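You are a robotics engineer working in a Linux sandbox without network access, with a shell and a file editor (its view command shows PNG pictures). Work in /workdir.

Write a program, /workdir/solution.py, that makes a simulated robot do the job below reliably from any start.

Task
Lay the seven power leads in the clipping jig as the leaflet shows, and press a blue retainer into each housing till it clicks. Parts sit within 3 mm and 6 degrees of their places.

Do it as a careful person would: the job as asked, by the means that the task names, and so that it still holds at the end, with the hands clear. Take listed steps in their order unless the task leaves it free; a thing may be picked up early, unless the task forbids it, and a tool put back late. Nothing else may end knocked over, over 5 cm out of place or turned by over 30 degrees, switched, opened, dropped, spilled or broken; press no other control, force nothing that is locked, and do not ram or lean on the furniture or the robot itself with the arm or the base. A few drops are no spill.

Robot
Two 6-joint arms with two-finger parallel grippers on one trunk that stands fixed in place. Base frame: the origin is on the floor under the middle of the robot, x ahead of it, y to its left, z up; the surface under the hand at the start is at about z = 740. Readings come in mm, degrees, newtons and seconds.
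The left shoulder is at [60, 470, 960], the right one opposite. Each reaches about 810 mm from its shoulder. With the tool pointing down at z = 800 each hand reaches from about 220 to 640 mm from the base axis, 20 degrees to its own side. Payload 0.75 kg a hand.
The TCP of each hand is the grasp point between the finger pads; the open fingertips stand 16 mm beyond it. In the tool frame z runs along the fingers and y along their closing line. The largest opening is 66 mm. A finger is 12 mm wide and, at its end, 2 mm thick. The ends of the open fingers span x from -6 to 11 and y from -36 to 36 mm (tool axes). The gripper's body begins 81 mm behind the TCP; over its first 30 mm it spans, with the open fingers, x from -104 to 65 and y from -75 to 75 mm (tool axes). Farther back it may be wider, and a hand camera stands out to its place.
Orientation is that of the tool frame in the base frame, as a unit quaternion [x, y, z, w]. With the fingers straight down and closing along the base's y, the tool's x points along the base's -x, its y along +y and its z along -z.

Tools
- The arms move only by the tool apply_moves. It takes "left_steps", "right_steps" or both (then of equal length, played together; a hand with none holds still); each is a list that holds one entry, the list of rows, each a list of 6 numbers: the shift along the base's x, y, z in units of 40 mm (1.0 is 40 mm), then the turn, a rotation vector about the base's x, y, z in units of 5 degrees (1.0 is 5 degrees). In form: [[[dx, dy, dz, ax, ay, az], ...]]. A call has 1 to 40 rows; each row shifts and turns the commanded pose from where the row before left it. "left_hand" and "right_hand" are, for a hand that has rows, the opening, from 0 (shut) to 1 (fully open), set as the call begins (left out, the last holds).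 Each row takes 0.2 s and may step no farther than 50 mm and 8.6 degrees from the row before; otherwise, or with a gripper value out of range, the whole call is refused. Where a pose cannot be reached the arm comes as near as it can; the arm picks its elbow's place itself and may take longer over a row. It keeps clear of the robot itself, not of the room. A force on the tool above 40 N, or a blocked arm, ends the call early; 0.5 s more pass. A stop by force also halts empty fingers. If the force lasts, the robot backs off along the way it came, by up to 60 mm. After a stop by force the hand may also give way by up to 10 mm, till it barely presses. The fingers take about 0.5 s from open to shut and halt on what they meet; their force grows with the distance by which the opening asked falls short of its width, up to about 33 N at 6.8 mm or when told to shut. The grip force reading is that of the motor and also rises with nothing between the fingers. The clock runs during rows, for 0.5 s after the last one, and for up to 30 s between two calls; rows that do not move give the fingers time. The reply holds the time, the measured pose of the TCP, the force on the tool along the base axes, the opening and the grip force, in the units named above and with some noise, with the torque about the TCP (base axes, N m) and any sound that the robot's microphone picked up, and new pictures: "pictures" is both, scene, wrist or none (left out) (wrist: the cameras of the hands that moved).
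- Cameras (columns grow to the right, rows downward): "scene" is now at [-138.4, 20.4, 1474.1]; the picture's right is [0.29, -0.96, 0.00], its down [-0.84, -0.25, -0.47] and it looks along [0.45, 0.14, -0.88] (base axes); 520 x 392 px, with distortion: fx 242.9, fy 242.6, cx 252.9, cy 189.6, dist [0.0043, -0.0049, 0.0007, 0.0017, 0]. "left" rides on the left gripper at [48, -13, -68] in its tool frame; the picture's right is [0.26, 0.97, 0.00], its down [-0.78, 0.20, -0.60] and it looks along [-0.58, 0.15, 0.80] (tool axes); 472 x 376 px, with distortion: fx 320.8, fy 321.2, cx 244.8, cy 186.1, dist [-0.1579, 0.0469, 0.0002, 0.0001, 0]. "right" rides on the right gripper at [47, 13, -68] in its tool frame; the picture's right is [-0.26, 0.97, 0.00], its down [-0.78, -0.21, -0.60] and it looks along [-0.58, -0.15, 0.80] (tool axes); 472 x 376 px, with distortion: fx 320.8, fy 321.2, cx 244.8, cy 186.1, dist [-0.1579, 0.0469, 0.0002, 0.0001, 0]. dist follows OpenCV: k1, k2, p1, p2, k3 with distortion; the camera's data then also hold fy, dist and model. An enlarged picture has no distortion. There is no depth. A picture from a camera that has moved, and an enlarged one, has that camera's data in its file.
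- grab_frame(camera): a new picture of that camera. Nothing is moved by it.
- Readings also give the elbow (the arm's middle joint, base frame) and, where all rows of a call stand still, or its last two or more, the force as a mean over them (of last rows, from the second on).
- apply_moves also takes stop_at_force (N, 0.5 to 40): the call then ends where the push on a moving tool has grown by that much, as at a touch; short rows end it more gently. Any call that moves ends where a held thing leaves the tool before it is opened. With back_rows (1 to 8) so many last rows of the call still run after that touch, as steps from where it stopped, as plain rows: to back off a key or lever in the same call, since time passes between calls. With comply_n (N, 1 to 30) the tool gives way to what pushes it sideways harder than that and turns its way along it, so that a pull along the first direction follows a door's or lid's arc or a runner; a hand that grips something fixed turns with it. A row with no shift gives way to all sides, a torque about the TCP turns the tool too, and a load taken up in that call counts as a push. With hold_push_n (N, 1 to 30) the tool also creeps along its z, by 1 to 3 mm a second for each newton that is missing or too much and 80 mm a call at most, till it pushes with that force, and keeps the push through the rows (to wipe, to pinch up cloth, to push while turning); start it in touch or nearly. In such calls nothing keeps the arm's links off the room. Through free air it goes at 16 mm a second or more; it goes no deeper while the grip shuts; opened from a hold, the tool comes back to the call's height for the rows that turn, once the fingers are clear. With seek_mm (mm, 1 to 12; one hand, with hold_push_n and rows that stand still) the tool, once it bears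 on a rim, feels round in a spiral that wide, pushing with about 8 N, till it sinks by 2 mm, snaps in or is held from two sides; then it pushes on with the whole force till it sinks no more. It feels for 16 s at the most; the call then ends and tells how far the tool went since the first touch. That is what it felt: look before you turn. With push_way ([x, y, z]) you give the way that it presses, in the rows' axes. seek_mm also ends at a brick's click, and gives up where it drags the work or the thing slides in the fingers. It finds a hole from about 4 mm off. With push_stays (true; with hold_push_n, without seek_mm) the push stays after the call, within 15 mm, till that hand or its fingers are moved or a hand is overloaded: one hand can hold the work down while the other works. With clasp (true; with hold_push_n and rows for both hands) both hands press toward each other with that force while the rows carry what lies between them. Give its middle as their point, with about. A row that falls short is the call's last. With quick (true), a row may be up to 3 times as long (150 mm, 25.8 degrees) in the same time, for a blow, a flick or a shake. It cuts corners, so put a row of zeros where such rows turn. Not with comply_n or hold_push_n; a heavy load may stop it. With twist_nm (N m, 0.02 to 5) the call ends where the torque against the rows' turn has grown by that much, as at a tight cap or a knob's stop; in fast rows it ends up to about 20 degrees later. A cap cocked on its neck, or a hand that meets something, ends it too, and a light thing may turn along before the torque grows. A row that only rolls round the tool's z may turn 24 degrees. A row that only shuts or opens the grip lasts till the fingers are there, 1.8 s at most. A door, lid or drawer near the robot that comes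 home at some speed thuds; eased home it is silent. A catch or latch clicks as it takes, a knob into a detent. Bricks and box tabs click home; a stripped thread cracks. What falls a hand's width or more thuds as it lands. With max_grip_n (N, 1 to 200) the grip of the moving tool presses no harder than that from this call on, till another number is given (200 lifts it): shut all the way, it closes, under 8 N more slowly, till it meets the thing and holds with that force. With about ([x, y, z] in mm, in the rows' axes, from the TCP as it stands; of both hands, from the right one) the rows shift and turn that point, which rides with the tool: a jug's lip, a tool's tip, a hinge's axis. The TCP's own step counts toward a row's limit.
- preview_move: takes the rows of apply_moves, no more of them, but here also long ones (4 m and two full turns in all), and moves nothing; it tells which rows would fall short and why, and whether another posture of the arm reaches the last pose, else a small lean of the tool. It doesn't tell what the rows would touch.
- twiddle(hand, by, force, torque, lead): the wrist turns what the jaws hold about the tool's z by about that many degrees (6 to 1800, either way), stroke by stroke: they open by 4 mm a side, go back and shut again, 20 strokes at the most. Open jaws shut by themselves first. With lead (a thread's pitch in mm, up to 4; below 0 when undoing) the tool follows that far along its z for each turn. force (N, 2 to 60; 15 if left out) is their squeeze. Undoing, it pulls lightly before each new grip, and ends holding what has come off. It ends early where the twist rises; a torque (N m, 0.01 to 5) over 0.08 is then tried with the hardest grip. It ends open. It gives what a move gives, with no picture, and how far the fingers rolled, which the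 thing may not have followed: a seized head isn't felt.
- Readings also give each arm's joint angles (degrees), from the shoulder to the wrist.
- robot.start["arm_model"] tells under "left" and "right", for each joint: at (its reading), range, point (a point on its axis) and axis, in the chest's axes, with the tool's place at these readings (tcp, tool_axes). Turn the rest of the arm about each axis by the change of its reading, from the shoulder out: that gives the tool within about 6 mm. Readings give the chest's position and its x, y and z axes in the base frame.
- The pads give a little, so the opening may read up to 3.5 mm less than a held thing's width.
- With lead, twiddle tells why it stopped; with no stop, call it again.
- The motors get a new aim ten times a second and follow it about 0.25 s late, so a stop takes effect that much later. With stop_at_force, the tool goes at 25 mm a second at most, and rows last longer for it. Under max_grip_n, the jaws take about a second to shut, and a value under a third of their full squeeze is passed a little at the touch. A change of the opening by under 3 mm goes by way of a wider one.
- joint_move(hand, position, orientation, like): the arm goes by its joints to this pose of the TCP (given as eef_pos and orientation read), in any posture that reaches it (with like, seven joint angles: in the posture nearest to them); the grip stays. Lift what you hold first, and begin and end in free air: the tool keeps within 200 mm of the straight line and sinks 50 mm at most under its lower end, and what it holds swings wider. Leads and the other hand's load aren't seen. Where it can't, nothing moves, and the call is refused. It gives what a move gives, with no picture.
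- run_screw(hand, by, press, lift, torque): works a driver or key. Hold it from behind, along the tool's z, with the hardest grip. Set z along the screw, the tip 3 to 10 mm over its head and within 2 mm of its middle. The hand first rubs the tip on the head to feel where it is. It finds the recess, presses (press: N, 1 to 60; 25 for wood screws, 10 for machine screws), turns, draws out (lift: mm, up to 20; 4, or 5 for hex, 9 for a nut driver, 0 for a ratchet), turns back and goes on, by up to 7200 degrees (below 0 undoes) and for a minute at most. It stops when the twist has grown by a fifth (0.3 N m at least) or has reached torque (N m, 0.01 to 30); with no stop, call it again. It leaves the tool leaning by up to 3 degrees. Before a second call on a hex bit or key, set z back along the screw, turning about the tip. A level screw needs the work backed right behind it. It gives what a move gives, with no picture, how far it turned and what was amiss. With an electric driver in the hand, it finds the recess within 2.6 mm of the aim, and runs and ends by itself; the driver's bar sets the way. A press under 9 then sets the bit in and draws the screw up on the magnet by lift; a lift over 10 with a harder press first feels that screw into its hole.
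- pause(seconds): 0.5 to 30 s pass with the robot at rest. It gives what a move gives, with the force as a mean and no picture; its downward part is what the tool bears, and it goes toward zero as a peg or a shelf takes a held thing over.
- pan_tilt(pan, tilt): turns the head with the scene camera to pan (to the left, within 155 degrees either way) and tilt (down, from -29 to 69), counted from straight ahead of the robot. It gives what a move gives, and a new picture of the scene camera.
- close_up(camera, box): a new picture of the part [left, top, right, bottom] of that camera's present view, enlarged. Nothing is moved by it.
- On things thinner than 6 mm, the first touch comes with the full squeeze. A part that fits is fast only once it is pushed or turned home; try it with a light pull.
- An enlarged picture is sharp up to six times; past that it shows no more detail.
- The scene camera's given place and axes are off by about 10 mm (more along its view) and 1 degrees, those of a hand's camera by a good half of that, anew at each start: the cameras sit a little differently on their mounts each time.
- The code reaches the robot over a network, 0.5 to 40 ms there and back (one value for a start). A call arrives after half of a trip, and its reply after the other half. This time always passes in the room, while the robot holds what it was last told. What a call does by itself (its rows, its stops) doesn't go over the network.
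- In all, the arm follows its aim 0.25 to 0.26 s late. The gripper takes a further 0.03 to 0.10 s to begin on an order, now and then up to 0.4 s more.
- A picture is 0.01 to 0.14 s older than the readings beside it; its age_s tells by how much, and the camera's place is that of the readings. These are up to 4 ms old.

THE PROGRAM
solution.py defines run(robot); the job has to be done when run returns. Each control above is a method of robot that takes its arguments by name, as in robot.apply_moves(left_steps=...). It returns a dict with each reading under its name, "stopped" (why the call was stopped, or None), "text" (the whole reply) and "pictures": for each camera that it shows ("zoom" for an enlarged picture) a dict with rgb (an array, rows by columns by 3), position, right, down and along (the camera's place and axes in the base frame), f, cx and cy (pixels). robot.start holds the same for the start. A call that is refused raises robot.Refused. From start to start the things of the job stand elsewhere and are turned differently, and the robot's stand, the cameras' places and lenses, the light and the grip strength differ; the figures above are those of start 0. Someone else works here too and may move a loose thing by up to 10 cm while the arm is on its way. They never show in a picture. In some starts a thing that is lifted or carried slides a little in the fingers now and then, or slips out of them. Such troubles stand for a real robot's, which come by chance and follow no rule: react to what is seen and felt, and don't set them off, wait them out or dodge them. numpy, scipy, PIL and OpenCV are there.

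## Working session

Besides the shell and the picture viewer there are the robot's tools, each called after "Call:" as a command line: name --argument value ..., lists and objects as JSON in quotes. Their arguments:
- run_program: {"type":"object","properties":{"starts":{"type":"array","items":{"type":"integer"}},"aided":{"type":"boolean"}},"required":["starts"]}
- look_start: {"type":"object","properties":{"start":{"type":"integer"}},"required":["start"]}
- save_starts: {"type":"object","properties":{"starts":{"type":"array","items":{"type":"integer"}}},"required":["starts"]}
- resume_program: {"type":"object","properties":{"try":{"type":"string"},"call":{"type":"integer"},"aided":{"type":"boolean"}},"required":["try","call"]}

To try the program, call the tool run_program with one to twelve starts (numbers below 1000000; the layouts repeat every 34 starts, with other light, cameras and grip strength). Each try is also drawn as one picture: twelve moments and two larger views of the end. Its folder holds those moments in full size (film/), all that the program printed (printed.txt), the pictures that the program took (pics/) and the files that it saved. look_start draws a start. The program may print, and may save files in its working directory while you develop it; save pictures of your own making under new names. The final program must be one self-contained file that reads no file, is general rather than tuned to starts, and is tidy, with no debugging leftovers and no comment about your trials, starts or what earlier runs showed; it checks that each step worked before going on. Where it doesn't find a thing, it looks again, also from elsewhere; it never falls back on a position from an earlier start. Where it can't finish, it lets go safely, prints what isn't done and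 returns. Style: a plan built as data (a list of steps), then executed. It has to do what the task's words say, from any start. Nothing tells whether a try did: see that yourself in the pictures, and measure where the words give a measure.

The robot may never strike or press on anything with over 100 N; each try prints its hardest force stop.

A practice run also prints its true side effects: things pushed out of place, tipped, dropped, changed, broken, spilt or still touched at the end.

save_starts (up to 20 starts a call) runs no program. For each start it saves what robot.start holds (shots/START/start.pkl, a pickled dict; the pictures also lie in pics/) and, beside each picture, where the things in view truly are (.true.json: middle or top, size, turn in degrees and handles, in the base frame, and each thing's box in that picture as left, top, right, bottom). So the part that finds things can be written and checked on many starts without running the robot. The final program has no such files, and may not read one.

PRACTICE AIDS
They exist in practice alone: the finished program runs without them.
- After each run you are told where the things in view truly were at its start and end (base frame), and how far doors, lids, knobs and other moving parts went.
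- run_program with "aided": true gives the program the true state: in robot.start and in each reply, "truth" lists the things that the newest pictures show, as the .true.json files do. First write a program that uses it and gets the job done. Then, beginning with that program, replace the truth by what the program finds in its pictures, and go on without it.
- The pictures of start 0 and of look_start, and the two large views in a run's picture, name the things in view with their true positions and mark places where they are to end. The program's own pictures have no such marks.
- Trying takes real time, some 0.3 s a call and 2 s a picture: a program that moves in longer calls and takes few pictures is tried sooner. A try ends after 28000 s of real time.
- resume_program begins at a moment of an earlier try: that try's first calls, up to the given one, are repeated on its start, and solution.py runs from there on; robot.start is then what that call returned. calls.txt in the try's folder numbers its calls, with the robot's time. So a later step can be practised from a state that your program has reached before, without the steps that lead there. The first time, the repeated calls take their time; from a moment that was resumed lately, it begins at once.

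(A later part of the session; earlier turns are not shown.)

View /tmp/m.png

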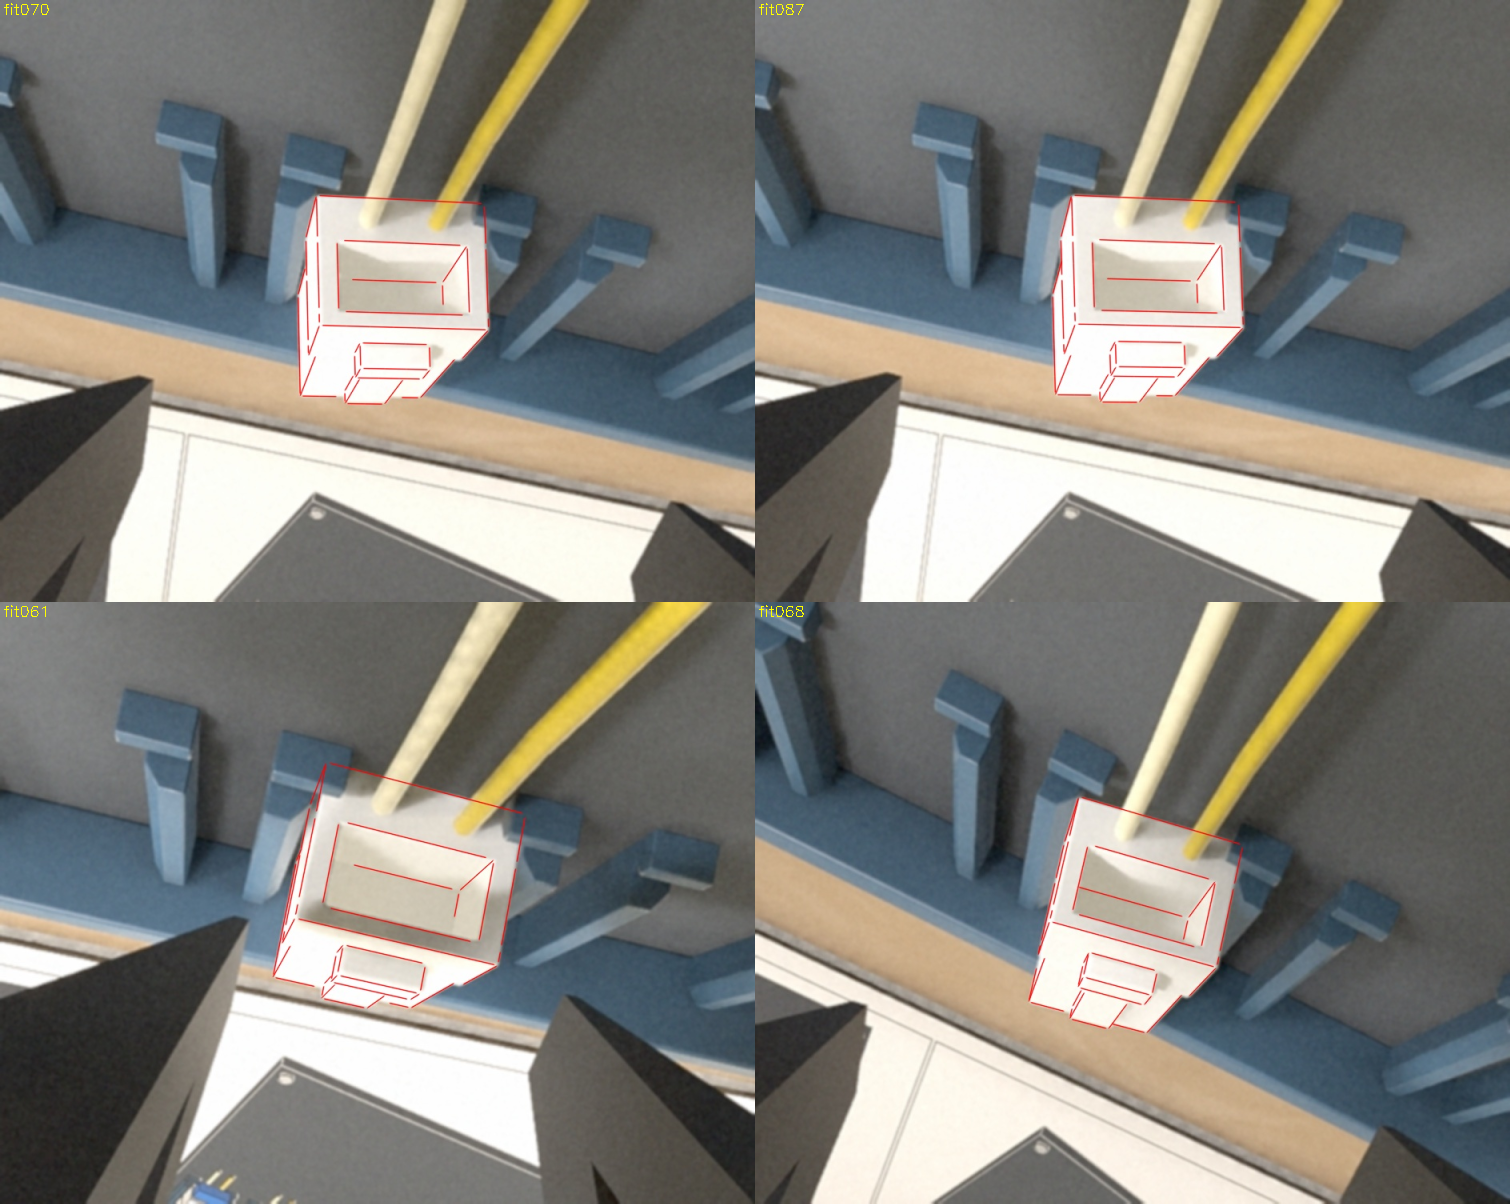

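```bash
cd /workdir; awk '/ 410.3 approach/,/ 479.9 examined/' runs/023_start8/printed.txt | cut -c1-170 | head -60; grep -h '!!' runs/02*/printed.txt | grep -v 'heard snap' | cut -c8-120 | sed 's/[0-9.]\+/N/g' | sort | uniq -c; grep 'sight retainer' runs/023_start8/printed.txt | cut -c1-200 | head -8
```

```text
 410.3 approach left retainer [-213.  -24.    2.    0.    0.   -4.] cost 5.1 grasp [  0. -50.   0.] skew 0 end [-36. -37.   6.  -3.   0. -15.]  stretch 491 575 call 370
 412.8   mv r tip [-68.  -88.2  78.9] err [-0.8 -0.6 -1.1] b [-0.2 -0.5  0.1] F [ 5.  5. -7.] w 53.0
 418.5   mv l tip [-254.2  -21.8   36.9] err [ 0.  -0.7  1.1] b [0. 0. 0.] F [-2.  5.  3.] w 53.0
 418.5    sight retainer 0.82(-211,-9,79) 0.78(-210,16,-6)
 418.5    fit#153 call 375 ret sup 0.82/84 d [ 1.12 -1.87 -0.71 -0.99 -4.31 -2.66] chi 0.8
 418.5    fit#154 call 375 ret sup 0.75/36 d [-9.81 -7.7   7.2  -0.39 17.72  3.67] chi 4.2
 418.5    fit#155 call 376 ret sup 0.84/82 d [-0.2   1.5   0.1   0.87  4.37  1.42] chi 1.4
 418.5    fit#156 call 376 ret sup 0.85/82 d [-0.05  0.14  0.05  0.    0.04  0.22] chi 0.1
 418.5    measured [-210.86   -8.59    1.4    -0.02    0.03   77.97]
 418.5    spotted [-210.86   -8.59    1.4    -0.02    0.03   77.97] False
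 418.5 approach right retainer [-211.   -9.    1.   -0.    0.   78.] cost 17.4 grasp [  0. -50.   0.] skew 0 end [-36. -43.   6.   3.   0.  15.]  stretch 490 580 call 376
 420.8   mv l tip [-255.1  -20.4   78.6] err [-0.9  1.4 -1.4] b [ 0.  -0.4  0.6] F [ 4. -6. -5.] w 53.0
 427.3   mv r tip [-220.2  -49.    35.5] err [-0.8 -0.4  0.3] b [0. 0. 0.] F [-5. -6.  3.] w 53.0
 427.3    sight retainer 0.81(-215,-3,-4) 0.57(-211,25,92)
 427.3    fit#157 call 381 ret sup 0.55/87 d [ 0.28  1.48  0.19  2.65 -3.57  0.11] chi 0.7
 427.3    fit#158 call 381 ret sup 0.90/72 d [ 2.27  3.14  0.82 -0.6   0.34 -0.52] chi 1.4
 427.3    fit#159 call 382 ret sup 0.97/75 d [-1.18 -0.25  0.21  0.7   0.4  -0.34] chi 0.5
 427.3    fit#160 call 382 ret sup 0.97/75 d [ 0.41 -0.02 -0.12  0.04  0.3  -0.06] chi 0.6
 427.3    measured [-213.36   -6.51    2.33   -0.17    0.28   77.05]
 427.3    spotted [-213.36   -6.51    2.33   -0.17    0.28   77.05] True
 430.0   mv r tip [-217.3  -24.    16.3] err [ 0.  -0.1 -0.7] b [-0.4 -0.2  0.1] F [-5. -6.  3.] w 30.1
 430.0    fit#161 call 384 ret sup 0.99/72 d [-0.04  0.19  0.24  0.25  0.33  0.43] chi 0.3
 430.0    fit#162 call 384 ret sup 1.00/72 d [ 0.13 -0.01 -0.02  0.23  0.46  0.04] chi 1.0
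 430.0    measured [-213.51   -6.38    2.55   -0.12    0.54   77.52]
 432.0   mv r tip [-214.4  -12.7    8.9] err [ 0.4 -0.1  0.9] b [-0.4 -0.3 -0.3] F [-7. -6.  4.] w 30.1
 432.7   mv r tip [-214.9  -11.8    7.4] err [ 0.   0.8 -0.1] b [-0.2 -0.3  0.3] F [-7. -5.  5.] w 30.1
 435.9   mv r tip [-215.3  -11.1   33.3] err [-0.5  0.4  0.4] b [-0.2  0.1  0.2] F [ 7.  7. -7.] w 19.0 held [-214.    -5.8   28.5   -0.     0.8   77.5]
 435.9    fit#163 call 389 ret sup 1.00/48 d [-0.41 -0.1   0.53  0.03  0.07 -0.32] chi 0.4
 444.5   mv r tip [-90.2 -45.   32.3] err [-0.2 -0.5 -0. ] b [-0.4  0.3  0.4] F [-8. -9.  4.] w 19.0 held [-85.2 -43.5  28.    2.7   0.4  15.4]
 444.5    fit#164 call 391 jig sup 0.82/417 d [ 0.07 -0.59 -0.48 -0.04  0.04 -0.03] chi 0.3
 444.5    fit#165 call 392 ret sup 0.98/48 d [-0.26 -0.1   0.11 -0.09 -0.03  0.03] chi 0.3
 446.5   mv r tip [-82.9 -45.6  14.4] err [-0.4 -1.1 -0.1] b [-0.5  0.1  0.4] F [ -7. -10.   5.] w 19.0 held [-78.2 -44.2  10.3   2.8   0.4  14.8]
 447.8   mv r tip [-66.9 -42.5  10.9] err [0.7 2.  0.4] b [-0.7 -0.6  0.4] F [ -8. -10.   4.] w 19.0 held [-62.1 -41.1   6.7   2.9   0.2  15.3]
 447.8    fit#166 call 395 jig sup 0.80/244 d [ 0.06  0.06 -0.51  0.06  0.06 -0.03] chi 1.2
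 447.8    fit#167 call 396 ret sup 1.00/48 d [ 0.02 -0.1  -0.02 -0.    0.05 -0.01] chi 0.2
 447.8    fit#168 call 396 hou sup 0.56/41 d [ 0.32  0.33  0.78  0.   -0.1  -0.1 ] chi 2.7
 449.0   nudge [ 2.  -1.2 -0.6] tip [-65.2 -44.7   9.8] F [-8. -9.  5.] held [-60.4 -43.3   5.6   2.8   0.2  15.1]
 449.8   nudge [2.  0.1 0.4] tip [-64.  -43.   10.3] F [-8. -9.  5.] held [-59.2 -41.5   6.1   2.9   0.2  15.3]
 450.5   nudge [ 2.  -1.   0.1] tip [-61.8 -44.4  10.8] F [ -9. -10.   6.] held [-57.  -43.    6.7   2.9   0.2  15.2]
 451.3   nudge [ 2.  -0.1 -0.2] tip [-59.6 -45.4  10.9] F [ -8. -10.   5.] held [-54.9 -44.    6.8   2.9   0.2  15.2]
 452.0   nudge [ 2.   0.5 -0.3] tip [-58.  -44.1  10.1] F [ -8. -10.   4.] held [-53.2 -42.6   5.9   3.    0.2  15.3]
 452.8   nudge [ 2.  -0.3  0.2] tip [-56.2 -44.2  10.6] F [ -9. -10.   5.] held [-51.4 -42.8   6.4   3.    0.2  15.3]
 453.5   nudge [ 2.  -0.2 -0.1] tip [-54.2 -44.5  10. ] F [ -9. -11.   5.] held [-49.5 -43.1   5.9   3.    0.2  15.3]
 454.2   nudge [ 2.  -0.   0.2] tip [-53.8 -43.3   9.4] F [-11. -12.   5.] held [-49.1 -41.8   5.2   3.    0.3  15.4]
 454.9   nudge [ 2.  -0.8  0.7] tip [-54.1 -42.4   9.5] F [-12. -11.   5.] held [-49.3 -41.    5.4   3.    0.4  15.6]
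 456.7   mv r tip [-82.8 -45.1  12.8] err [-0.3 -0.7 -1.7] b [-0.4  0.5  0.6] F [ 9. 12. -8.] w 19.0 held [-78.1 -43.7   8.6   3.1   0.4  15.1]
 458.2   mv r tip [-67.2 -45.5  11.4] err [ 0.3 -1.1  0.9] b [-0.5  0.2 -0.3] F [-6. -7.  4.] w 19.0 held [-62.5 -44.1   7.2   2.8   0.3  14.8]
 458.2    fit#169 call 408 jig sup 0.83/241 d [ 0.09  0.17  0.54 -0.01 -0.05  0.01] chi 1.3
 458.2    fit#170 call 409 ret sup 1.00/48 d [ 0.23 -0.11 -0.04  0.18 -0.06 -0.3 ] chi 0.4
 458.2    fit#171 call 409 hou sup 0.43/47 d [ 0.09 -0.72 -0.05  0.06 -0.   -0.16] chi 1.5
 459.5   nudge [ 2.   0.8 -0.3] tip [-66.1 -43.5  10.5] F [-8. -9.  5.] held [-61.1 -42.1   6.2   3.1   0.3  14.8]
 460.2   nudge [ 2.  -0.5  0. ] tip [-63.4 -43.7   9.8] F [ -9. -10.   5.] held [-58.5 -42.3   5.5   3.2   0.3  14.8]
 460.9   nudge [ 2.  -0.4  0.4] tip [-62.1 -44.5  10.4] F [ -9. -10.   4.] held [-57.1 -43.    6.1   3.1   0.3  14.8]
 461.7   nudge [2.  0.  0.1] tip [-60.4 -44.7  10.8] F [ -8. -10.   4.] held [-55.5 -43.2   6.6   3.2   0.3  14.8]
 462.4   nudge [ 2.   0.1 -0.2] tip [-57.6 -44.2  10.5] F [ -7. -10.   4.] held [-52.7 -42.7   6.3   3.2   0.2  14.9]
 463.1   nudge [ 2.  -0.2 -0. ] tip [-55.7 -44.7  10.7] F [ -9. -11.   4.] held [-50.7 -43.3   6.5   3.2   0.2  14.9]
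 463.8   nudge [ 2.   0.1 -0.1] tip [-54.2 -44.5  10.3] F [ -8. -11.   4.] held [-49.2 -43.    6.1   3.2   0.2  14.9]
 464.6   nudge [2.  0.  0.1] tip [-51.9 -44.1  10.7] F [ -8. -10.   4.] held [-47.  -42.7   6.5   3.2   0.2  14.9]
 465.3   nudge [ 2.  -0.2 -0.1] tip [-49.9 -43.9  11.1] F [ -9. -10.   4.] held [-44.9 -42.4   6.9   3.2   0.2  14.9]
 466.0   nudge [ 2. -0. -0.] tip [-49.  -44.   10.9] F [ -9. -11.   6.] held [-44.1 -42.5   6.7   3.1   0.2  15. ]
      1   !! heard pop
      1   !! left hand out of reach, approached as far as the arm can row N (row N: the arm can't take that pose from thi
      3   !! refused joint_move it found no way there; nothing moved
      1   !! stopped stopped in row N (left hand): the force on the tool passed its limit at N N (the readings are from 
   4.3    sight retainer 0.87(-198,136,-4) 0.87(-202,96,-6) 0.85(-206,55,-4) 0.84(-209,16,-6) 0.83(-213,-24,-4) 0.82(-220,-103,-13) 0.81(-217,-65,-4)
  70.1    sight retainer 0.87(-198,136,-4) 0.87(-202,96,-6) 0.85(-209,16,-6) 0.85(-206,55,-4) 0.82(-213,-24,-4) 0.82(-220,-103,-13) 0.82(-217,-65,-4)
 107.8    sight retainer 0.87(-198,136,-4) 0.87(-202,96,-6) 0.85(-209,16,-6) 0.85(-206,55,-4) 0.82(-213,-24,-4) 0.82(-220,-103,-13) 0.82(-217,-65,-4)
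 174.6    sight retainer 0.87(-198,136,-4) 0.87(-202,96,-6) 0.84(-206,55,-4) 0.84(-209,16,-6) 0.83(-213,-24,-4) 0.82(-220,-103,-13) 0.81(-217,-65,-4)
 215.7    sight retainer 0.87(-198,136,-4) 0.87(-202,96,-6) 0.84(-206,55,-4) 0.84(-209,16,-6) 0.83(-213,-24,-4) 0.82(-220,-103,-13) 0.81(-217,-64,-4)
 373.1    sight retainer 0.88(-222,-64,-4) 0.81(-225,-102,-13) 0.66(-216,-10,-7)
 418.5    sight retainer 0.82(-211,-9,79) 0.78(-210,16,-6)
 427.3    sight retainer 0.81(-215,-3,-4) 0.57(-211,25,92)
```

```bash
cd /workdir; ls; ls dev dev/src; wc -l dev/src/*; cat dev/build.sh; cat dev/ed.py; cat dev/ev.sh
```

```text
dev
pics
runs
shots
solution.py
start0
dev:
build.sh
calfing.py
calshape.py
calshape2.py
dbg.py
e1.py
e2.py
ed.py
ev.sh
hooks.py
kin.py
lagfit.py
lagplot.py
lib0.py
mont.py
plot.py
replay.py
shapes.py
src
src_v1
src_v2
src_v3
src_v4
src_v5
stiff.py
t_plan.py
t_reach.py
t_scene.py
t_sides.py
t_survey.py
t_wrist.py
top.py
vis.py
x_drop.py
x_lean.py
x_short.py

dev/src:
1_geometry.py
2_pictures.py
3_finding.py
4_arm.py
5_ways.py
6_job.py
  188 dev/src/1_geometry.py
  150 dev/src/2_pictures.py
  186 dev/src/3_finding.py
  376 dev/src/4_arm.py
   87 dev/src/5_ways.py
  472 dev/src/6_job.py
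 1459 total
#!/bin/bash
cd /workdir/dev
if [ "$1" = final ]; then cat src/*.py > ../solution.py; else cat src/*.py dbg.py hooks.py $1 > ../solution.py; fi
python3 -c "
import ast;ast.parse(open('/workdir/solution.py').read())"
def sub(path, old, new, count=1):
    path='/workdir/dev/'+path
    s=open(path).read(); assert old in s,(path,old); open(path,'w').write(s.replace(old,new,count))
g,p,f,a,w,j=('src/1_geometry.py','src/2_pictures.py','src/3_finding.py','src/4_arm.py','src/5_ways.py','src/6_job.py')
#!/bin/bash
# events of runs: ev.sh RUNNUMBER [max lines]
for d in /workdir/runs/$1_*; do echo "== $(basename $d) snaps $(grep -c 'heard snap' $d/printed.txt) relays $(grep -c RELAY $d/printed.txt)"; grep -E '^[a-z_]+: |!!|EXPECTED| press |False|Trace|Error|not done' $d/printed.txt | grep -v 'heard snap' | cut -c1-150 | head -${2:-14}; done
```

```bash
cd /workdir/dev/src; cat 1_geometry.py 2_*.py
```

```text
"""Lays seven power leads in the clipping jig and presses a retainer into each housing.

Lengths are in millimetres, angles in degrees, poses are 4 x 4 matrices. Places are kept in
the jig's frame: its origin lies on the plate, at the foot of the stop bar, in the middle
nest; x points away from the robot and z up.
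"""
from contextlib import suppress
from dataclasses import dataclass
from itertools import cycle, product

import cv2
import numpy as np
from scipy.optimize import linear_sum_assignment
from scipy.spatial import ConvexHull
from scipy.spatial.transform import Rotation


class Setback(Exception):
    """A step went wrong in a way that a fresh attempt may cure."""


# ---------------------------------------------------------------- rigid motions

def frame(rotation=np.eye(3), place=(0, 0, 0)):
    pose = np.eye(4)
    pose[:3, :3], pose[:3, 3] = rotation, place
    return pose


def shift(x=0, y=0, z=0):
    return frame(place=(x, y, z))


def turn(axis, angle):
    i, j = {"x": (1, 2), "y": (2, 0), "z": (0, 1)}[axis]
    cos, sin = np.cos(np.radians(angle)), np.sin(np.radians(angle))
    pose = np.eye(4)
    pose[i, i], pose[i, j], pose[j, i], pose[j, j] = cos, -sin, sin, cos
    return pose


def inverse(pose):
    return frame(pose[:3, :3].T, -pose[:3, :3].T @ pose[:3, 3])


def carry(pose, points):
    return np.asarray(points, float) @ pose[:3, :3].T + pose[:3, 3]


def motion(change):
    """The pose for a shift and a rotation vector."""
    return frame(Rotation.from_rotvec(change[3:], degrees=True).as_matrix(), change[:3])


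def difference(start, end):
    """The shift and the rotation vector that lead from start to end, in the axes of start."""
    pose = inverse(start) @ end
    return np.r_[pose[:3, 3], Rotation.from_matrix(pose[:3, :3]).as_rotvec(degrees=True)]


def heading(pose):
    return np.degrees(np.arctan2(pose[1, 0], pose[0, 0]))


def distance(first, second):
    return np.linalg.norm(first[:3, 3] - second[:3, 3])


def slopes(function, at):
    """The Jacobian of a vector function."""
    middle = function(at)
    return np.stack([(function(at + step) - middle) / 0.01 for step in np.eye(len(at)) * 0.01], 1)


def spread(*deviations):
    """The covariance of independent errors."""
    return np.diag(np.square(np.array(deviations, float)))


# ---------------------------------------------------------------- shapes

class Shape:
    """A union of convex parts, with its sharp edges cut into short pieces."""

    def __init__(self, parts, piece=3.0):
        self.parts = [np.asarray(part, float) for part in parts]
        faces = [np.unique(ConvexHull(part).equations.round(6) + 0.0, axis=0) for part in self.parts]
        most = max(map(len, faces))
        self.faces = np.array([np.resize(planes, (most, 4)) for planes in faces])
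        corners = np.vstack(self.parts)
        self.middle = (corners.min(0) + corners.max(0)) / 2
        edges = []
        for part, planes in zip(self.parts, faces):
            on = np.abs(part @ planes[:, :3].T + planes[:, 3]) < 1e-3
            for i, j in zip(*np.triu_indices(len(part), 1)):
                length = np.linalg.norm(part[i] - part[j])
                if (on[i] & on[j]).sum() >= 2 and length > 1.4:
                    count = max(1, round(length / (piece if length < 100 else 3 * piece)))
                    edges += pieces(part[i], part[j], count, 0.4 / length, 1 - 0.4 / length)
        self.edges = self.sharp(np.array(edges))

    def sharp(self, edges):
        """Drops the edges that are doubled, buried or lie within a flat face."""
        middles, along = edges.mean(1), edges[:, 1] - edges[:, 0]
        first = np.cross(along, (0.31, 0.52, 0.79))
        first, second = (v / np.linalg.norm(v, axis=1)[:, None] for v in (first, np.cross(along, first)))
        filled = sum(self.contains(middles + 0.03 * (np.cos(a) * first + np.sin(a) * second))
                     for a in np.arange(72) * np.pi / 36)
        single = np.isin(np.arange(len(edges)), np.unique(middles.round(2), axis=0, return_index=True)[1])
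        return edges[single & (np.abs(filled - 36) > 2) & (filled < 70)]

    def contains(self, points, margin=0.0):
        return (self.faces[..., :3] @ points.T + self.faces[..., 3:] < margin).all(1).any(0)

    def hides(self, points, eye, margin=-0.02):
        outside = self.faces[..., :3] @ points.T + self.faces[..., 3:] - margin
        rate = self.faces[..., :3] @ (eye - points).T
        crossing = -outside / np.where(rate == 0, 1e-9, rate)
        enters = np.where(rate < 0, crossing, 0).max(1).clip(0)
        leaves = np.where(rate >= 0, crossing, 1).min(1).clip(None, 1)
        return (leaves > enters).any(0)


def pieces(start, end, count, first, last):
    points = start + np.linspace(first, last, count + 1)[:, None] * (end - start)
    return list(zip(points[:-1], points[1:]))


def block(x, y, z):
    return np.array(list(product(x, y, z)), float)


def jig_shape():
    parts = [block((0, 7.3), (-136.9, 136.9), (0, 14.5)), block(PLATE_X, PLATE_Y, (TABLE, 0))]
    rail = ((11.35, 0), (16, 0), (16, 7.33), (13.15, 7.33), (11.35, 4.83))
    hook = ((-37, 0), (-41, 0), (-41, 4.3), (-38.6, 4.3), (-37, 2.22))
    for nest, side in product(NESTS, (-1, 1)):
        middle = nest * NEST_PITCH
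        parts.append([(x, middle + side * y, z) for x in (-37, 0) for y, z in rail])
        parts.append([(x, middle + side * y, z) for y in (8.6, 16) for x, z in hook])
    return Shape(parts)


def housing_shape():
    """The origin is the middle of the rear face's lower edge; x points to the nose."""
    return Shape([block((0, 13.2), (-11, 11), (0, 5.7)), block((0, 13.2), (-11, 11), (14.9, 16.75)),
                  block((0, 13.2), (-11, -8.5), (5.7, 14.9)), block((0, 13.2), (8.5, 11), (5.7, 14.9)),
                  block((13.2, 35.7), (-10, 10), (0, 16.75)), block((6.8, 11.55), (-4.75, 4.75), (16.75, 20.2)),
                  block((11.55, 32), (-3.2, 3.2), (16.75, 18.8))])


def retainer_shape():
    """The origin lies under the middle of the body's front face; x points along the prongs."""
    prongs = [np.vstack([block((0, 10.9), (a, b), (-0.1, 8.1)), block((PRONGS[0],), (a + 1.1, b - 1.1), (1.8, 6.2))])
              for a, b in ((-8, -4.5), (-1.5, 1.5), (4.5, 8))]
    return Shape([block((HEEL[0], 0), (-10, 10), (0.05, 7.95))] + prongs, piece=2.5)


def finger_shape(side):
    """One finger in the tool's axes, with its pad at y = 0; its edges are those of its outline."""
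    corners = np.array([(4.84, 0, 16), (-4.84, 0, 16), (4.84, 1.46, 16), (-4.84, 1.46, 16), (-30.6, 7, -56),
                        (-30.6, 33, -56), (19.4, 33, -56), (30.6, 7, -56)]) * (1, side, 1) - (0, 0.26 * side, 0)
    shape = Shape([corners], piece=30)
    shape.edges = np.array(pieces(corners[0], corners[1], 4, 0.1, 0.9) + pieces(corners[1], corners[4], 9, 0.025, 0.5)
                           + pieces(corners[2], corners[6], 7, 0.025, 0.375))
    return shape


NESTS, NEST_PITCH = range(-3, 4), 40
PLATE_X, PLATE_Y = (-169.7, 8), (-140.3, 140.3)
TABLE, REST = -8.0, 2.0             # heights of the table and of the retainers' rest
TABLE_IN_BASE = 740
PRONGS, HEEL = np.array([12.6, 0, 4]), np.array([-8.5, 0, 4])       # the middles of a retainer's two ends
JIG, HOUSING, RETAINER = jig_shape(), housing_shape(), retainer_shape()
FINGERS = {side: finger_shape(side) for side in (-1, 1)}
TIP, TIP_HALF_WIDTH = 16, 4.84      # the fingertips' place along the tool's z, and their extent along its x
FULL_OPENING = 66
SEATED = shift(z=6.3)               # a retainer that is home, in its housing's frame


def nest_pose(nest):
    return shift(-36.2, nest * NEST_PITCH)


def ground(x, y):
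    on_plate = PLATE_X[0] < x < PLATE_X[1] and PLATE_Y[0] < y < PLATE_Y[1]
    return 0.0 if on_plate else TABLE


# ---------------------------------------------------------------- fitting shapes to pictures

class Picture:
    """A camera's picture. `pose` is the camera's pose in the jig's frame, once that is known."""

    def __init__(self, data):
        self.soft = cv2.GaussianBlur(data["rgb"].astype(np.float32), (0, 0), 0.7)
        self.size = np.array(self.soft.shape[1::-1])
        self.focal = np.array([data["f"], data.get("fy", data["f"])])
        self.centre = np.array([data["cx"], data["cy"]])
        self.distortion = data.get("dist", (0, 0, 0, 0, 0))
        axes = Rotation.from_matrix(np.array([data["right"], data["down"], data["along"]]).T)
        self.pose = frame(axes.as_matrix(), data["position"])
        self.screens = []           # (shape, pose in the camera's frame) of what stands in the line of sight
        self.grain = 1              # the factor for all tolerances in pixels

    def pixels(self, points):
        depth = np.maximum(points[..., 2], 1e-3)
        x, y = points[..., 0] / depth, points[..., 1] / depth
        k1, k2, p1, p2, k3 = self.distortion
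        r2 = np.minimum(x * x + y * y, 3)
        gain = 1 + r2 * (k1 + r2 * (k2 + r2 * k3))
        bent = [x * gain + 2 * p1 * x * y + p2 * (r2 + 2 * x * x), y * gain + p1 * (r2 + 2 * y * y) + 2 * p2 * x * y]
        return np.stack(bent, -1) * self.focal + self.centre

    def holds(self, pixels, margin=3):
        return ((pixels > margin) & (pixels < self.size - 1 - margin)).all(-1)

    def shows(self, points, screens):
        """Which points, given in the camera's frame, are in the picture and behind none of the screens."""
        seen = self.holds(self.pixels(points)) & (points[:, 2] > 10)
        for shape, pose in screens:
            back = inverse(pose)
            seen[seen] = ~shape.hides(carry(back, points[seen]), back[:3, 3], 0.6)
        return seen

    def colours(self, pixels):
        return cv2.remap(self.soft, pixels.astype(np.float32), None, cv2.INTER_LINEAR, borderMode=cv2.BORDER_REPLICATE)

    def is_blue(self, point):
        red, green, blue = cv2.getRectSubPix(self.soft, (3, 3), tuple(self.pixels(point).tolist())).mean((0, 1))
        return blue > 1.25 * green and blue > 1.4 * red

    def visible_edges(self, shape, pose):
        screens = [(other, at) for other, at in self.screens if other is not shape or distance(at, pose) > 12]
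        ends = self.pixels(carry(pose, shape.edges))
        edges = shape.edges[np.linalg.norm(ends[:, 1] - ends[:, 0], axis=1) > 1.5]
        for end in (0, 1):
            edges = edges[self.shows(carry(pose, edges[:, end]), screens)]
            edges = edges[~shape.hides(edges[:, end], inverse(pose)[:3, 3])]
        return edges

    def match(self, ends, reach):
        """For edges given in pixels: their normals, the way to the best contrast in reach, and its weight."""
        along = ends[:, 1] - ends[:, 0]
        normals = along[:, ::-1] * (-1, 1) / np.linalg.norm(along, axis=1)[:, None]
        offsets = np.arange(-reach - 1, reach + 1.01, 0.5)
        points = (ends[:, 0, None, None] + np.linspace(0.05, 0.95, 7)[:, None, None] * along[:, None, None]
                  + offsets[:, None] * normals[:, None, None])
        colours = self.colours(points.reshape(-1, len(offsets), 2)).reshape(len(ends), 7, -1, 3).mean(1)
        contrast = np.linalg.norm(colours[:, 2:] - colours[:, :-2], axis=2) / (colours.mean((1, 2))[:, None] + 30)
        before, here, after, offsets = contrast[:, :-2], contrast[:, 1:-1], contrast[:, 2:], offsets[2:-2]
        weights = np.where((here >= before) & (here > after) & (here > 0.012), here / (here + 0.05), 0)
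        best = np.arange(len(ends)), (weights * np.exp(-(offsets / reach) ** 2)).argmax(1)
        bend = np.minimum(before[best] - 2 * here[best] + after[best], -1e-9)
        ways = offsets[best[1]] + 0.25 * (before[best] - after[best]) / bend
        return normals, np.where(weights[best] > 0, ways, 0), weights[best]

    def direction_maps(self, blur):
        """For twelve directions, how much edge of that direction lies near each pixel."""
        image = cv2.GaussianBlur(self.soft, (0, 0), 0.6 + blur / 8)
        gx, gy = cv2.Sobel(image, cv2.CV_32F, 1, 0) / 8, cv2.Sobel(image, cv2.CV_32F, 0, 1) / 8
        xx, xy, yy = (gx * gx).sum(2), (gx * gy).sum(2), (gy * gy).sum(2)
        contrast = np.sqrt(xx + yy) / (cv2.GaussianBlur(image.mean(2), (0, 0), 6) + 30)
        strength, direction = contrast / (contrast + 0.03), 0.5 * np.arctan2(2 * xy, xx - yy)
        maps = [strength * np.square(np.square(np.square(np.cos(direction - k * np.pi / 12)))) for k in range(12)]
        return np.array([cv2.GaussianBlur(cv2.dilate(m, disc(blur)), (0, 0), blur / 2) for m in maps])


def disc(diameter):
    return cv2.getStructuringElement(cv2.MORPH_ELLIPSE, (diameter | 1, diameter | 1))


def search(picture, shape, prior, doubt, blurs):
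    """The pose near the prior, in the camera's frame, at which the shape's edges best meet the picture's."""
    edges = picture.visible_edges(shape, prior)
    if len(edges) < 6:
        return prior
    edges = edges[np.linspace(0, len(edges) - 1, min(len(edges), 160)).astype(int)]
    along = np.diff(picture.pixels(carry(prior, edges)), axis=1)[:, 0]
    directions = np.rint(np.arctan2(along[:, 0], -along[:, 1]) * 12 / np.pi).astype(int) % 12
    random, count = np.random.default_rng(0), 2500
    scale = np.linalg.cholesky(doubt).T
    swarm = np.vstack([np.zeros(6), random.normal(size=(2 * count, 6))])
    for blur in blurs:
        maps = picture.direction_maps(round(blur * picture.grain))
        blank = maps.mean()
        for _ in range(3):
            changes = swarm @ scale
            rotations = prior[:3, :3] @ Rotation.from_rotvec(changes[:, 3:], degrees=True).as_matrix()
            points = edges.mean(1) @ rotations.transpose(0, 2, 1) + carry(prior, changes[:, :3])[:, None]
            pixels = np.rint(picture.pixels(points.astype(np.float32))).astype(int)
            inside = picture.holds(pixels, 0)
            pixels *= inside[..., None]
            scores = np.where(inside, maps[directions, pixels[..., 1], pixels[..., 0]], blank).mean(1)
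            elite = swarm[np.argsort(0.002 * np.square(swarm).sum(1) - scores)[:count // 50]]
            a, b, c = elite[random.integers(len(elite), size=(3, count))]
            swarm = np.vstack([elite, a + random.uniform(0, 0.8, (count, 1)) * (b - c)
                               + random.normal(size=(count, 6)) * 0.01 * blur])
    return prior @ motion(swarm[0] @ scale)


@dataclass
class Fit:
    pose: np.ndarray        # in the camera's frame
    change: np.ndarray      # from the prior to that pose
    doubt: np.ndarray       # its covariance
    support: float          # the share of the visible edges that the picture bears out
    edges: int

    def holds(self, least):
        return self.support >= least and self.edges >= 15


def fit(picture, shape, prior, doubt, blurs=(), reaches=(5, 3, 2, 2), start=None):
    """Fits a shape to the picture's edges; prior and doubt tell where it is expected in the camera's frame."""
    around = (prior, doubt) if start is None else (start, doubt / 4)
    pose = search(picture, shape, *around, blurs) if blurs else prior
    certainty = np.linalg.inv(doubt)
    for reach in np.rint(np.array(reaches) * picture.grain):
        edges = picture.visible_edges(shape, pose)
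        if len(edges) < 6:
            return Fit(prior, np.zeros(6), doubt, 0.0, 0)
        normals, ways, weights = picture.match(picture.pixels(carry(pose, edges)), reach)
        jacobian = slopes(lambda c: (picture.pixels(carry(pose @ motion(c), edges.mean(1))) * normals).sum(1),
                          np.zeros(6))
        pull, step = certainty @ difference(prior, pose), np.zeros(6)
        for share in (0.8, 0.55, 0.4, 0.3, 0.28, 0.28):
            trust = weights / (1 + np.square((ways - jacobian @ step) / max(0.6, share * reach))) ** 2
            covariance = np.linalg.inv(jacobian.T @ (jacobian * trust[:, None]) + certainty)
            step = covariance @ (jacobian.T @ (trust * ways) - pull)
        pose = pose @ motion(step)
    support = np.mean((weights > 0) & (np.abs(ways - jacobian @ step) < 1.2 * picture.grain))
    return Fit(pose, difference(prior, pose), covariance, support, len(edges))


def best_fit(*fits):
    return max(fits, key=lambda found: found.holds(0) * found.support)
```

```bash
cd /workdir/dev/src; cat 3_*.py 5_*.py
```

```text
# ---------------------------------------------------------------- finding loose things by colour and outline

class Overhead:
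    """A picture redrawn on the plate's plane, a cell to the millimetre; rows run along x, columns along y."""

    def __init__(self, picture, x, y):
        self.corner = np.array([x[0], y[0]], float).round()
        self.eye = picture.pose[:3, 3]
        rows, columns = np.mgrid[:int(x[1] - x[0]), :int(y[1] - y[0])]
        points = np.stack([rows + self.corner[0], columns + self.corner[1], 0 * rows], -1)
        points = carry(inverse(picture.pose), points)
        self.rgb = cv2.remap(picture.soft, picture.pixels(points).astype(np.float32), None, cv2.INTER_LINEAR)
        self.seen = picture.shows(points.reshape(-1, 3), picture.screens[:2]).reshape(rows.shape)
        self.level = np.median(self.rgb.min(2)[self.seen]) if self.seen.any() else 255.0
        red, green, blue = self.rgb.transpose(2, 0, 1)
        yellow = green - blue - np.abs(red - green)
        self.wires = cv2.dilate(cv2.morphologyEx(yellow, cv2.MORPH_TOPHAT, disc(9)), disc(3))

    def cells(self, points):
        """The row and column at which points appear."""
        along = points - self.eye
        return self.eye[:2] - along[..., :2] * self.eye[2] / np.minimum(along[..., 2:], -1) - self.corner

    def point(self, cell, height):
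        """The point of the given height that appears in a cell."""
        return self.eye + (np.r_[cell + self.corner, 0] - self.eye) * (1 - height / self.eye[2])

    def white(self):
        level = np.maximum(cv2.medianBlur(self.rgb.min(2).astype(np.uint8), 91), self.level)
        return (self.rgb.min(2) - np.minimum(1.42 * level, (level + 255) / 2)) / (0.15 * level + 3)

    def blue(self):
        red, green, blue = self.rgb.transpose(2, 0, 1)
        return np.minimum((blue - red) / (blue + red + 30) - 0.15, 2 * (blue - green) / (blue + green + 30) - 0.13) / 0.05

    def outline_match(self, evidence, kind, pose, slack):
        """How well a kind's outline fits the evidence within the slack, and the pose moved to the best place."""
        whole, top = ([self.cells(carry(pose, np.maximum(part, (-np.inf, -np.inf, floor)))) for part in kind.shape.parts]
                      for floor in (0, kind.shaded))
        low = np.floor(np.vstack(whole).min(0)) - 4
        size = (np.vstack(whole).max(0) + 5 - low).astype(int)
        if size.max() > 200:
            return 0.0, pose
        whole, top = (silhouette([part - low for part in parts], size) for parts in (whole, top))
        template = top + whole - cv2.dilate(whole, disc(7))
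        window = cv2.warpAffine(evidence, np.float32([[1, 0, slack - low[1]], [0, 1, slack - low[0]]]),
                                (size[1] + 2 * slack, size[0] + 2 * slack), flags=cv2.INTER_NEAREST)
        scores = cv2.matchTemplate(window, template, cv2.TM_CCORR) / np.abs(template).sum()
        offset = np.array(np.unravel_index(scores.argmax(), scores.shape)) - slack
        middle = carry(pose, kind.shape.middle)
        return scores.max(), frame(place=self.point(self.cells(middle) + offset, middle[2]) - middle) @ pose

    def wire_match(self, pose):
        """How clearly a yellow wire leaves a housing of this pose, from 0 to 1."""
        lengths, bends = np.meshgrid(np.arange(4, 40, 3), np.linspace(-0.2, 0.2, 9))
        points = carry(pose, np.stack([-lengths, 4.5 + bends * lengths, 3 + 0 * lengths], -1))
        cells = self.cells(points)[..., ::-1].astype(np.float32)
        return (cv2.remap(self.wires, cells, None, cv2.INTER_LINEAR) / (0.3 * self.level + 15)).clip(0, 1).mean(1).max()


def silhouette(parts, size):
    """The share of each cell that the hulls of some sets of points cover."""
    inside = np.zeros(size * 2, np.uint8)
    for part in parts:
        cv2.fillConvexPoly(inside, cv2.convexHull((part[:, ::-1] * 32 + 8).astype(np.int32)), 255, shift=4)
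    return cv2.resize(inside, None, fx=0.5, fy=0.5, interpolation=cv2.INTER_AREA).astype(np.float32) / 255


def sightings(overhead, kind):
    """The poses of all the things of a kind that an overhead view shows, the clearest first."""
    evidence = (kind.colour(overhead).clip(-1, 1) * overhead.seen).astype(np.float32)
    solid = cv2.morphologyEx(evidence, cv2.MORPH_OPEN, disc(kind.thinnest)).clip(0)
    blobs = cv2.GaussianBlur(solid, (0, 0), 6) - cv2.GaussianBlur(solid, (0, 0), 20)
    peaks = np.argwhere((blobs == cv2.dilate(blobs, np.ones((25, 25)))) & (blobs > 0.25))

    def rated(pose, slack):
        score, pose = overhead.outline_match(evidence, kind, pose, slack)
        return score - (0.5 * (1 - overhead.wire_match(pose)) if kind.wired else 0), pose

    found = []
    for cell in sorted(peaks, key=lambda cell: -blobs[tuple(cell)])[:30]:
        middle = overhead.point(cell, kind.heights(*(cell + overhead.corner))[-1] + kind.shape.middle[2])
        guesses = [rated(shift(*middle) @ turn("z", yaw) @ shift(*-kind.shape.middle), 10)
                   for yaw in range(-180, 180, 15)]
        _, pose = max(guesses, key=lambda guess: guess[0] + 0.03 * guess[1][0, 0])
        found.append(max((rated(kind.spun(pose, yaw), 3) for yaw in range(-10, 11, 2)), key=lambda guess: guess[0]))
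    kept = []
    for score, pose in sorted(found, key=lambda guess: -guess[0]):
        x, y, _ = carry(pose, kind.shape.middle)
        is_jig = kind is CLIP and -30 < x < 20 and abs(y) < 150         # the rails and the bar are blue too
        if score > 0.55 and not is_jig and all(kind.apart(pose, other) > 17 for _, other in kept):
            kept.append((score, pose))
    return kept


@dataclass(eq=False)
class Kind:
    name: str
    shape: Shape
    colour: callable
    thinnest: int           # anything of its colour that is thinner than this is not part of it
    shaded: float           # up to this height, shade may hide its colour
    clear: float            # the score from which a sighting is beyond doubt
    wired: bool
    width: float            # between the faces that are gripped
    grip_x: float           # where the fingertips' front corners go
    grip_z: float           # how low the fingertips go
    pitches: tuple          # the tool's forward leans that suit it, the best first
    leans: tuple            # the (roll, yaw, rise) with which it still finds its place, the best first
    pivot: np.ndarray       # the point about which it leans
    zoom: float             # of the pictures in which it is measured
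    seat: np.ndarray        # its last pose, in the frame of a housing in its nest

    def heights(self, x, y):
        """The heights at which it may lie there, the likeliest last."""
        return (ground(x, y),) if self.wired or ground(x, y) == 0 else (TABLE, REST)

    def place(self, nest):
        return nest_pose(nest) @ self.seat

    def spun(self, pose, yaw):
        return pose @ shift(*self.shape.middle) @ turn("z", yaw) @ shift(*-self.shape.middle)

    def apart(self, first, second):
        return np.linalg.norm((carry(first, self.shape.middle) - carry(second, self.shape.middle))[:2])


LEAD = Kind("lead", HOUSING, Overhead.white, thinnest=5, shaded=15, clear=0.8, wired=True, width=22,
            grip_x=11.3, grip_z=10, pitches=(25, 30, 20, 35, 40, 45, 50, 10),
            leans=tuple((roll, min(roll / 3, 3), 0.18 * roll) for roll in range(0, 28, 3)),
            pivot=np.array([7, 0, 2.5]), zoom=2, seat=np.eye(4))
CLIP = Kind("retainer", RETAINER, Overhead.blue, thinnest=1, shaded=0, clear=0.65, wired=False, width=20,
            grip_x=-3.3, grip_z=1.2, pitches=(25, 20, 30, 35, 40, 45, 50, 10, 3, -4, 55),
            leans=((0, 0, 0), (2, 2, 0), (3, 4, 0), (3, 6, 0), (6, 6, 0.2), (6, 9, 0.2), (9, 9, 0.4), (9, 12, 0.4)),
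            pivot=PRONGS, zoom=3, seat=SEATED)


def stitch(tiles):
    """Joins enlarged pictures that one camera took from one place."""
    focal = tiles[0]["f"]
    boxes = np.array([(np.array([(0, 0), tile["rgb"].shape[1::-1]]) - (tile["cx"], tile["cy"])) * focal / tile["f"]
                      for tile in tiles])
    centre, size = -boxes.min((0, 1)), np.ptp(boxes, axis=(0, 1)).astype(int)
    total = np.zeros((size[1], size[0], 4), np.float32)
    for tile, box in zip(tiles, boxes):
        warp = np.c_[np.eye(2) * focal / tile["f"], box[0] + centre]
        total += cv2.warpAffine(np.dstack([tile["rgb"], np.ones(tile["rgb"].shape[:2])]).astype(np.float32), warp, size)
    return Picture(dict(tiles[0], rgb=total[..., :3] / np.maximum(total[..., 3:], 1e-3), cx=centre[0], cy=centre[1]))


def camera_doubt(pose, shifts, turns):
    """The covariance of a pose in a camera's frame that comes of the doubt about the camera's own pose."""
    jacobian = slopes(lambda change: difference(pose, motion(change) @ pose), np.zeros(6))
    return jacobian @ spread(*[shifts] * 3, *[turns] * 3) @ jacobian.T


def spans_plate(picture, pose):
    """Whether the dark plate ends where a jig of this pose, in the camera's frame, has its sides."""
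    inner, outer = (carry(pose, block(range(-160, -40, 10), (-y, y), (0,))) for y in (128, 152))
    seen = picture.shows(inner, picture.screens) & picture.shows(outer, picture.screens)
    if seen.sum() < 3:
        return False
    dark, light = (picture.colours(picture.pixels(points[None, seen])).max(2) for points in (inner, outer))
    return np.median(light / (dark + 1)) > 1.22


def locate_jig(picture):
    """From a scene picture in the base frame: the jig's pose in that frame and the camera's in the jig's."""
    stated, plate_height = picture.pose, TABLE_IN_BASE - TABLE
    picture.pose = shift(z=-plate_height) @ stated
    overhead = Overhead(picture, (200, 800), (-400, 550))
    brightness = overhead.rgb.max(2)
    dark = (overhead.seen & (brightness > 5) & (brightness < 0.7 * np.median(brightness[overhead.seen])))
    dark, size = dark.astype(np.float32), np.array([np.ptp(PLATE_Y), np.ptp(PLATE_X)], int)
    fill = 2 * cv2.boxFilter(dark, -1, size, normalize=False) - cv2.boxFilter(dark, -1, size + 40, normalize=False)
    x, y = np.unravel_index(fill.argmax(), fill.shape) + overhead.corner
    guess = shift(x - np.mean(PLATE_X), y, plate_height)
    prior, own = inverse(stated) @ guess, spread(25, 25, 1, 0.05, 0.05, 2)
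    found = fit(picture, JIG, prior, spread(6, 6, 0, 0, 0, 2) + camera_doubt(prior, 8, 0.4), blurs=(15, 9, 5, 2))
    found = fit(picture, JIG, found.pose, own + camera_doubt(prior, 15, 1), reaches=(3, 2, 2))
    if found.support < 0.5:
        raise Setback("the jig is not to be seen")
    change = own @ np.linalg.solve(own + camera_doubt(prior, 10, 0.8), difference(prior, found.pose))
    return guess @ motion(change), inverse(found.pose)


# ---------------------------------------------------------------- choosing a hand and a grip

RELAY_COST = 20                     # of putting a thing down on the way and taking it anew


@dataclass(eq=False)
class Thing:
    kind: Kind
    pose: np.ndarray
    doubts: int = 0                 # how much speaks against its being one


@dataclass
class Way:
    """How a hand takes a thing to a place."""
    cost: float
    hand: Hand
    grasp: np.ndarray               # the tool's pose in the thing's frame
    skew: np.ndarray                # the turn that the closing fingers give the thing, to gain reach
    end: np.ndarray                 # the thing's pose when it is let go
    relay: bool = False


def grasp_pose(kind, pitch):
    half_x, half_z = TIP_HALF_WIDTH * np.cos(np.radians(pitch)), TIP_HALF_WIDTH * np.sin(np.radians(pitch))
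    x = kind.grip_x - half_x - max(0, 20 - pitch) / 12        # upright fingers overhang their tips
    return shift(x, 0, kind.grip_z + half_z) @ turn("y", -pitch) @ DOWN @ shift(z=-TIP)


def grasps(kind):
    return [(rank + 6 * (pitch > 50), grasp_pose(kind, pitch)) for rank, pitch in enumerate(kind.pitches)]


def skews(kind):
    pivot = shift(kind.grip_x - TIP_HALF_WIDTH)
    return [(2 * abs(yaw), pivot @ turn("z", yaw) @ inverse(pivot)) for yaw in (0, -8, 8, -16, 16)]


def leaning(kind, place):
    """The costs and poses at which a part may be let go for a place. Leaning toward an arm gives that arm reach."""
    return [(2.5 * roll + 2 * yaw, place @ shift(*kind.pivot + (0, 0, rise)) @ turn("z", side * yaw)
             @ turn("x", side * roll) @ shift(*-kind.pivot)) for roll, yaw, rise in kind.leans for side in (-1, 1)]


def easiest(hand, choices, grasp):
    """Of (cost, pose) choices sorted by cost, the one that is easiest for a hand with this grasp."""
    best = (np.inf, choices[0][1])
    for cost, pose in choices:
        if cost < best[0]:
            best = min(best, (cost + hand.strain(pose @ grasp), pose), key=lambda choice: choice[0])
    return best


def best_way(hands, kind, start, ends, relay=False):
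    """The easiest way to take a thing from its start to one of the (cost, pose) ends."""
    starts, ways = [(cost, start @ skew) for cost, skew in skews(kind)], []
    for hand, (cost, grasp) in product(hands, grasps(kind)):
        (first, turned), (last, end) = easiest(hand, starts, grasp), easiest(hand, ends, grasp)
        cost += np.inf if hand.winds_up(turned @ grasp, end @ grasp) else first + last
        ways.append(Way(cost, hand, grasp, inverse(start) @ turned, end, relay))
    return min(ways, key=lambda way: way.cost)


def standoff(hand, pose, gap):
    """A pose that is drawn back from a grasp: along the fingers, or upward where there is no room behind them."""
    cramped = hand.strain(pose @ shift(z=-20)) > hand.strain(shift(z=20) @ pose) + 3
    return shift(z=0.8 * gap) @ pose if cramped else pose @ shift(z=-gap)


def viewpoint(hand, point, height, yaw, pitch):
    """A tool pose within reach, near the given yaw and pitch, from which the camera looks at a point."""
    for lean in leans_toward(hand, point, yaw, pitch):
        eye = carry(lean, hand.eye[:3, 3])
        sight = lean[:3, :3] @ (-0.4, 0, 0.92)
        pose = shift(*point + sight * (height - carry(lean, (0, 0, TIP))[2] + eye[2]) / sight[2] - eye) @ lean
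        if hand.stretch(pose) < 580:
            break
    return pose


def leans_toward(hand, point, yaw, pitch):
    """Tool orientations, from the given one to the one that reaches farthest toward a point."""
    toward = np.array(point) - carry(hand.base, shoulder(hand.side))
    bearing = np.degrees(np.arctan2(toward[1], toward[0]))
    return [turn("z", yaw + share * (bearing - yaw)) @ turn("y", -pitch - share * (50 - pitch)) @ DOWN
            for share in np.linspace(0, 1, 21)]
```

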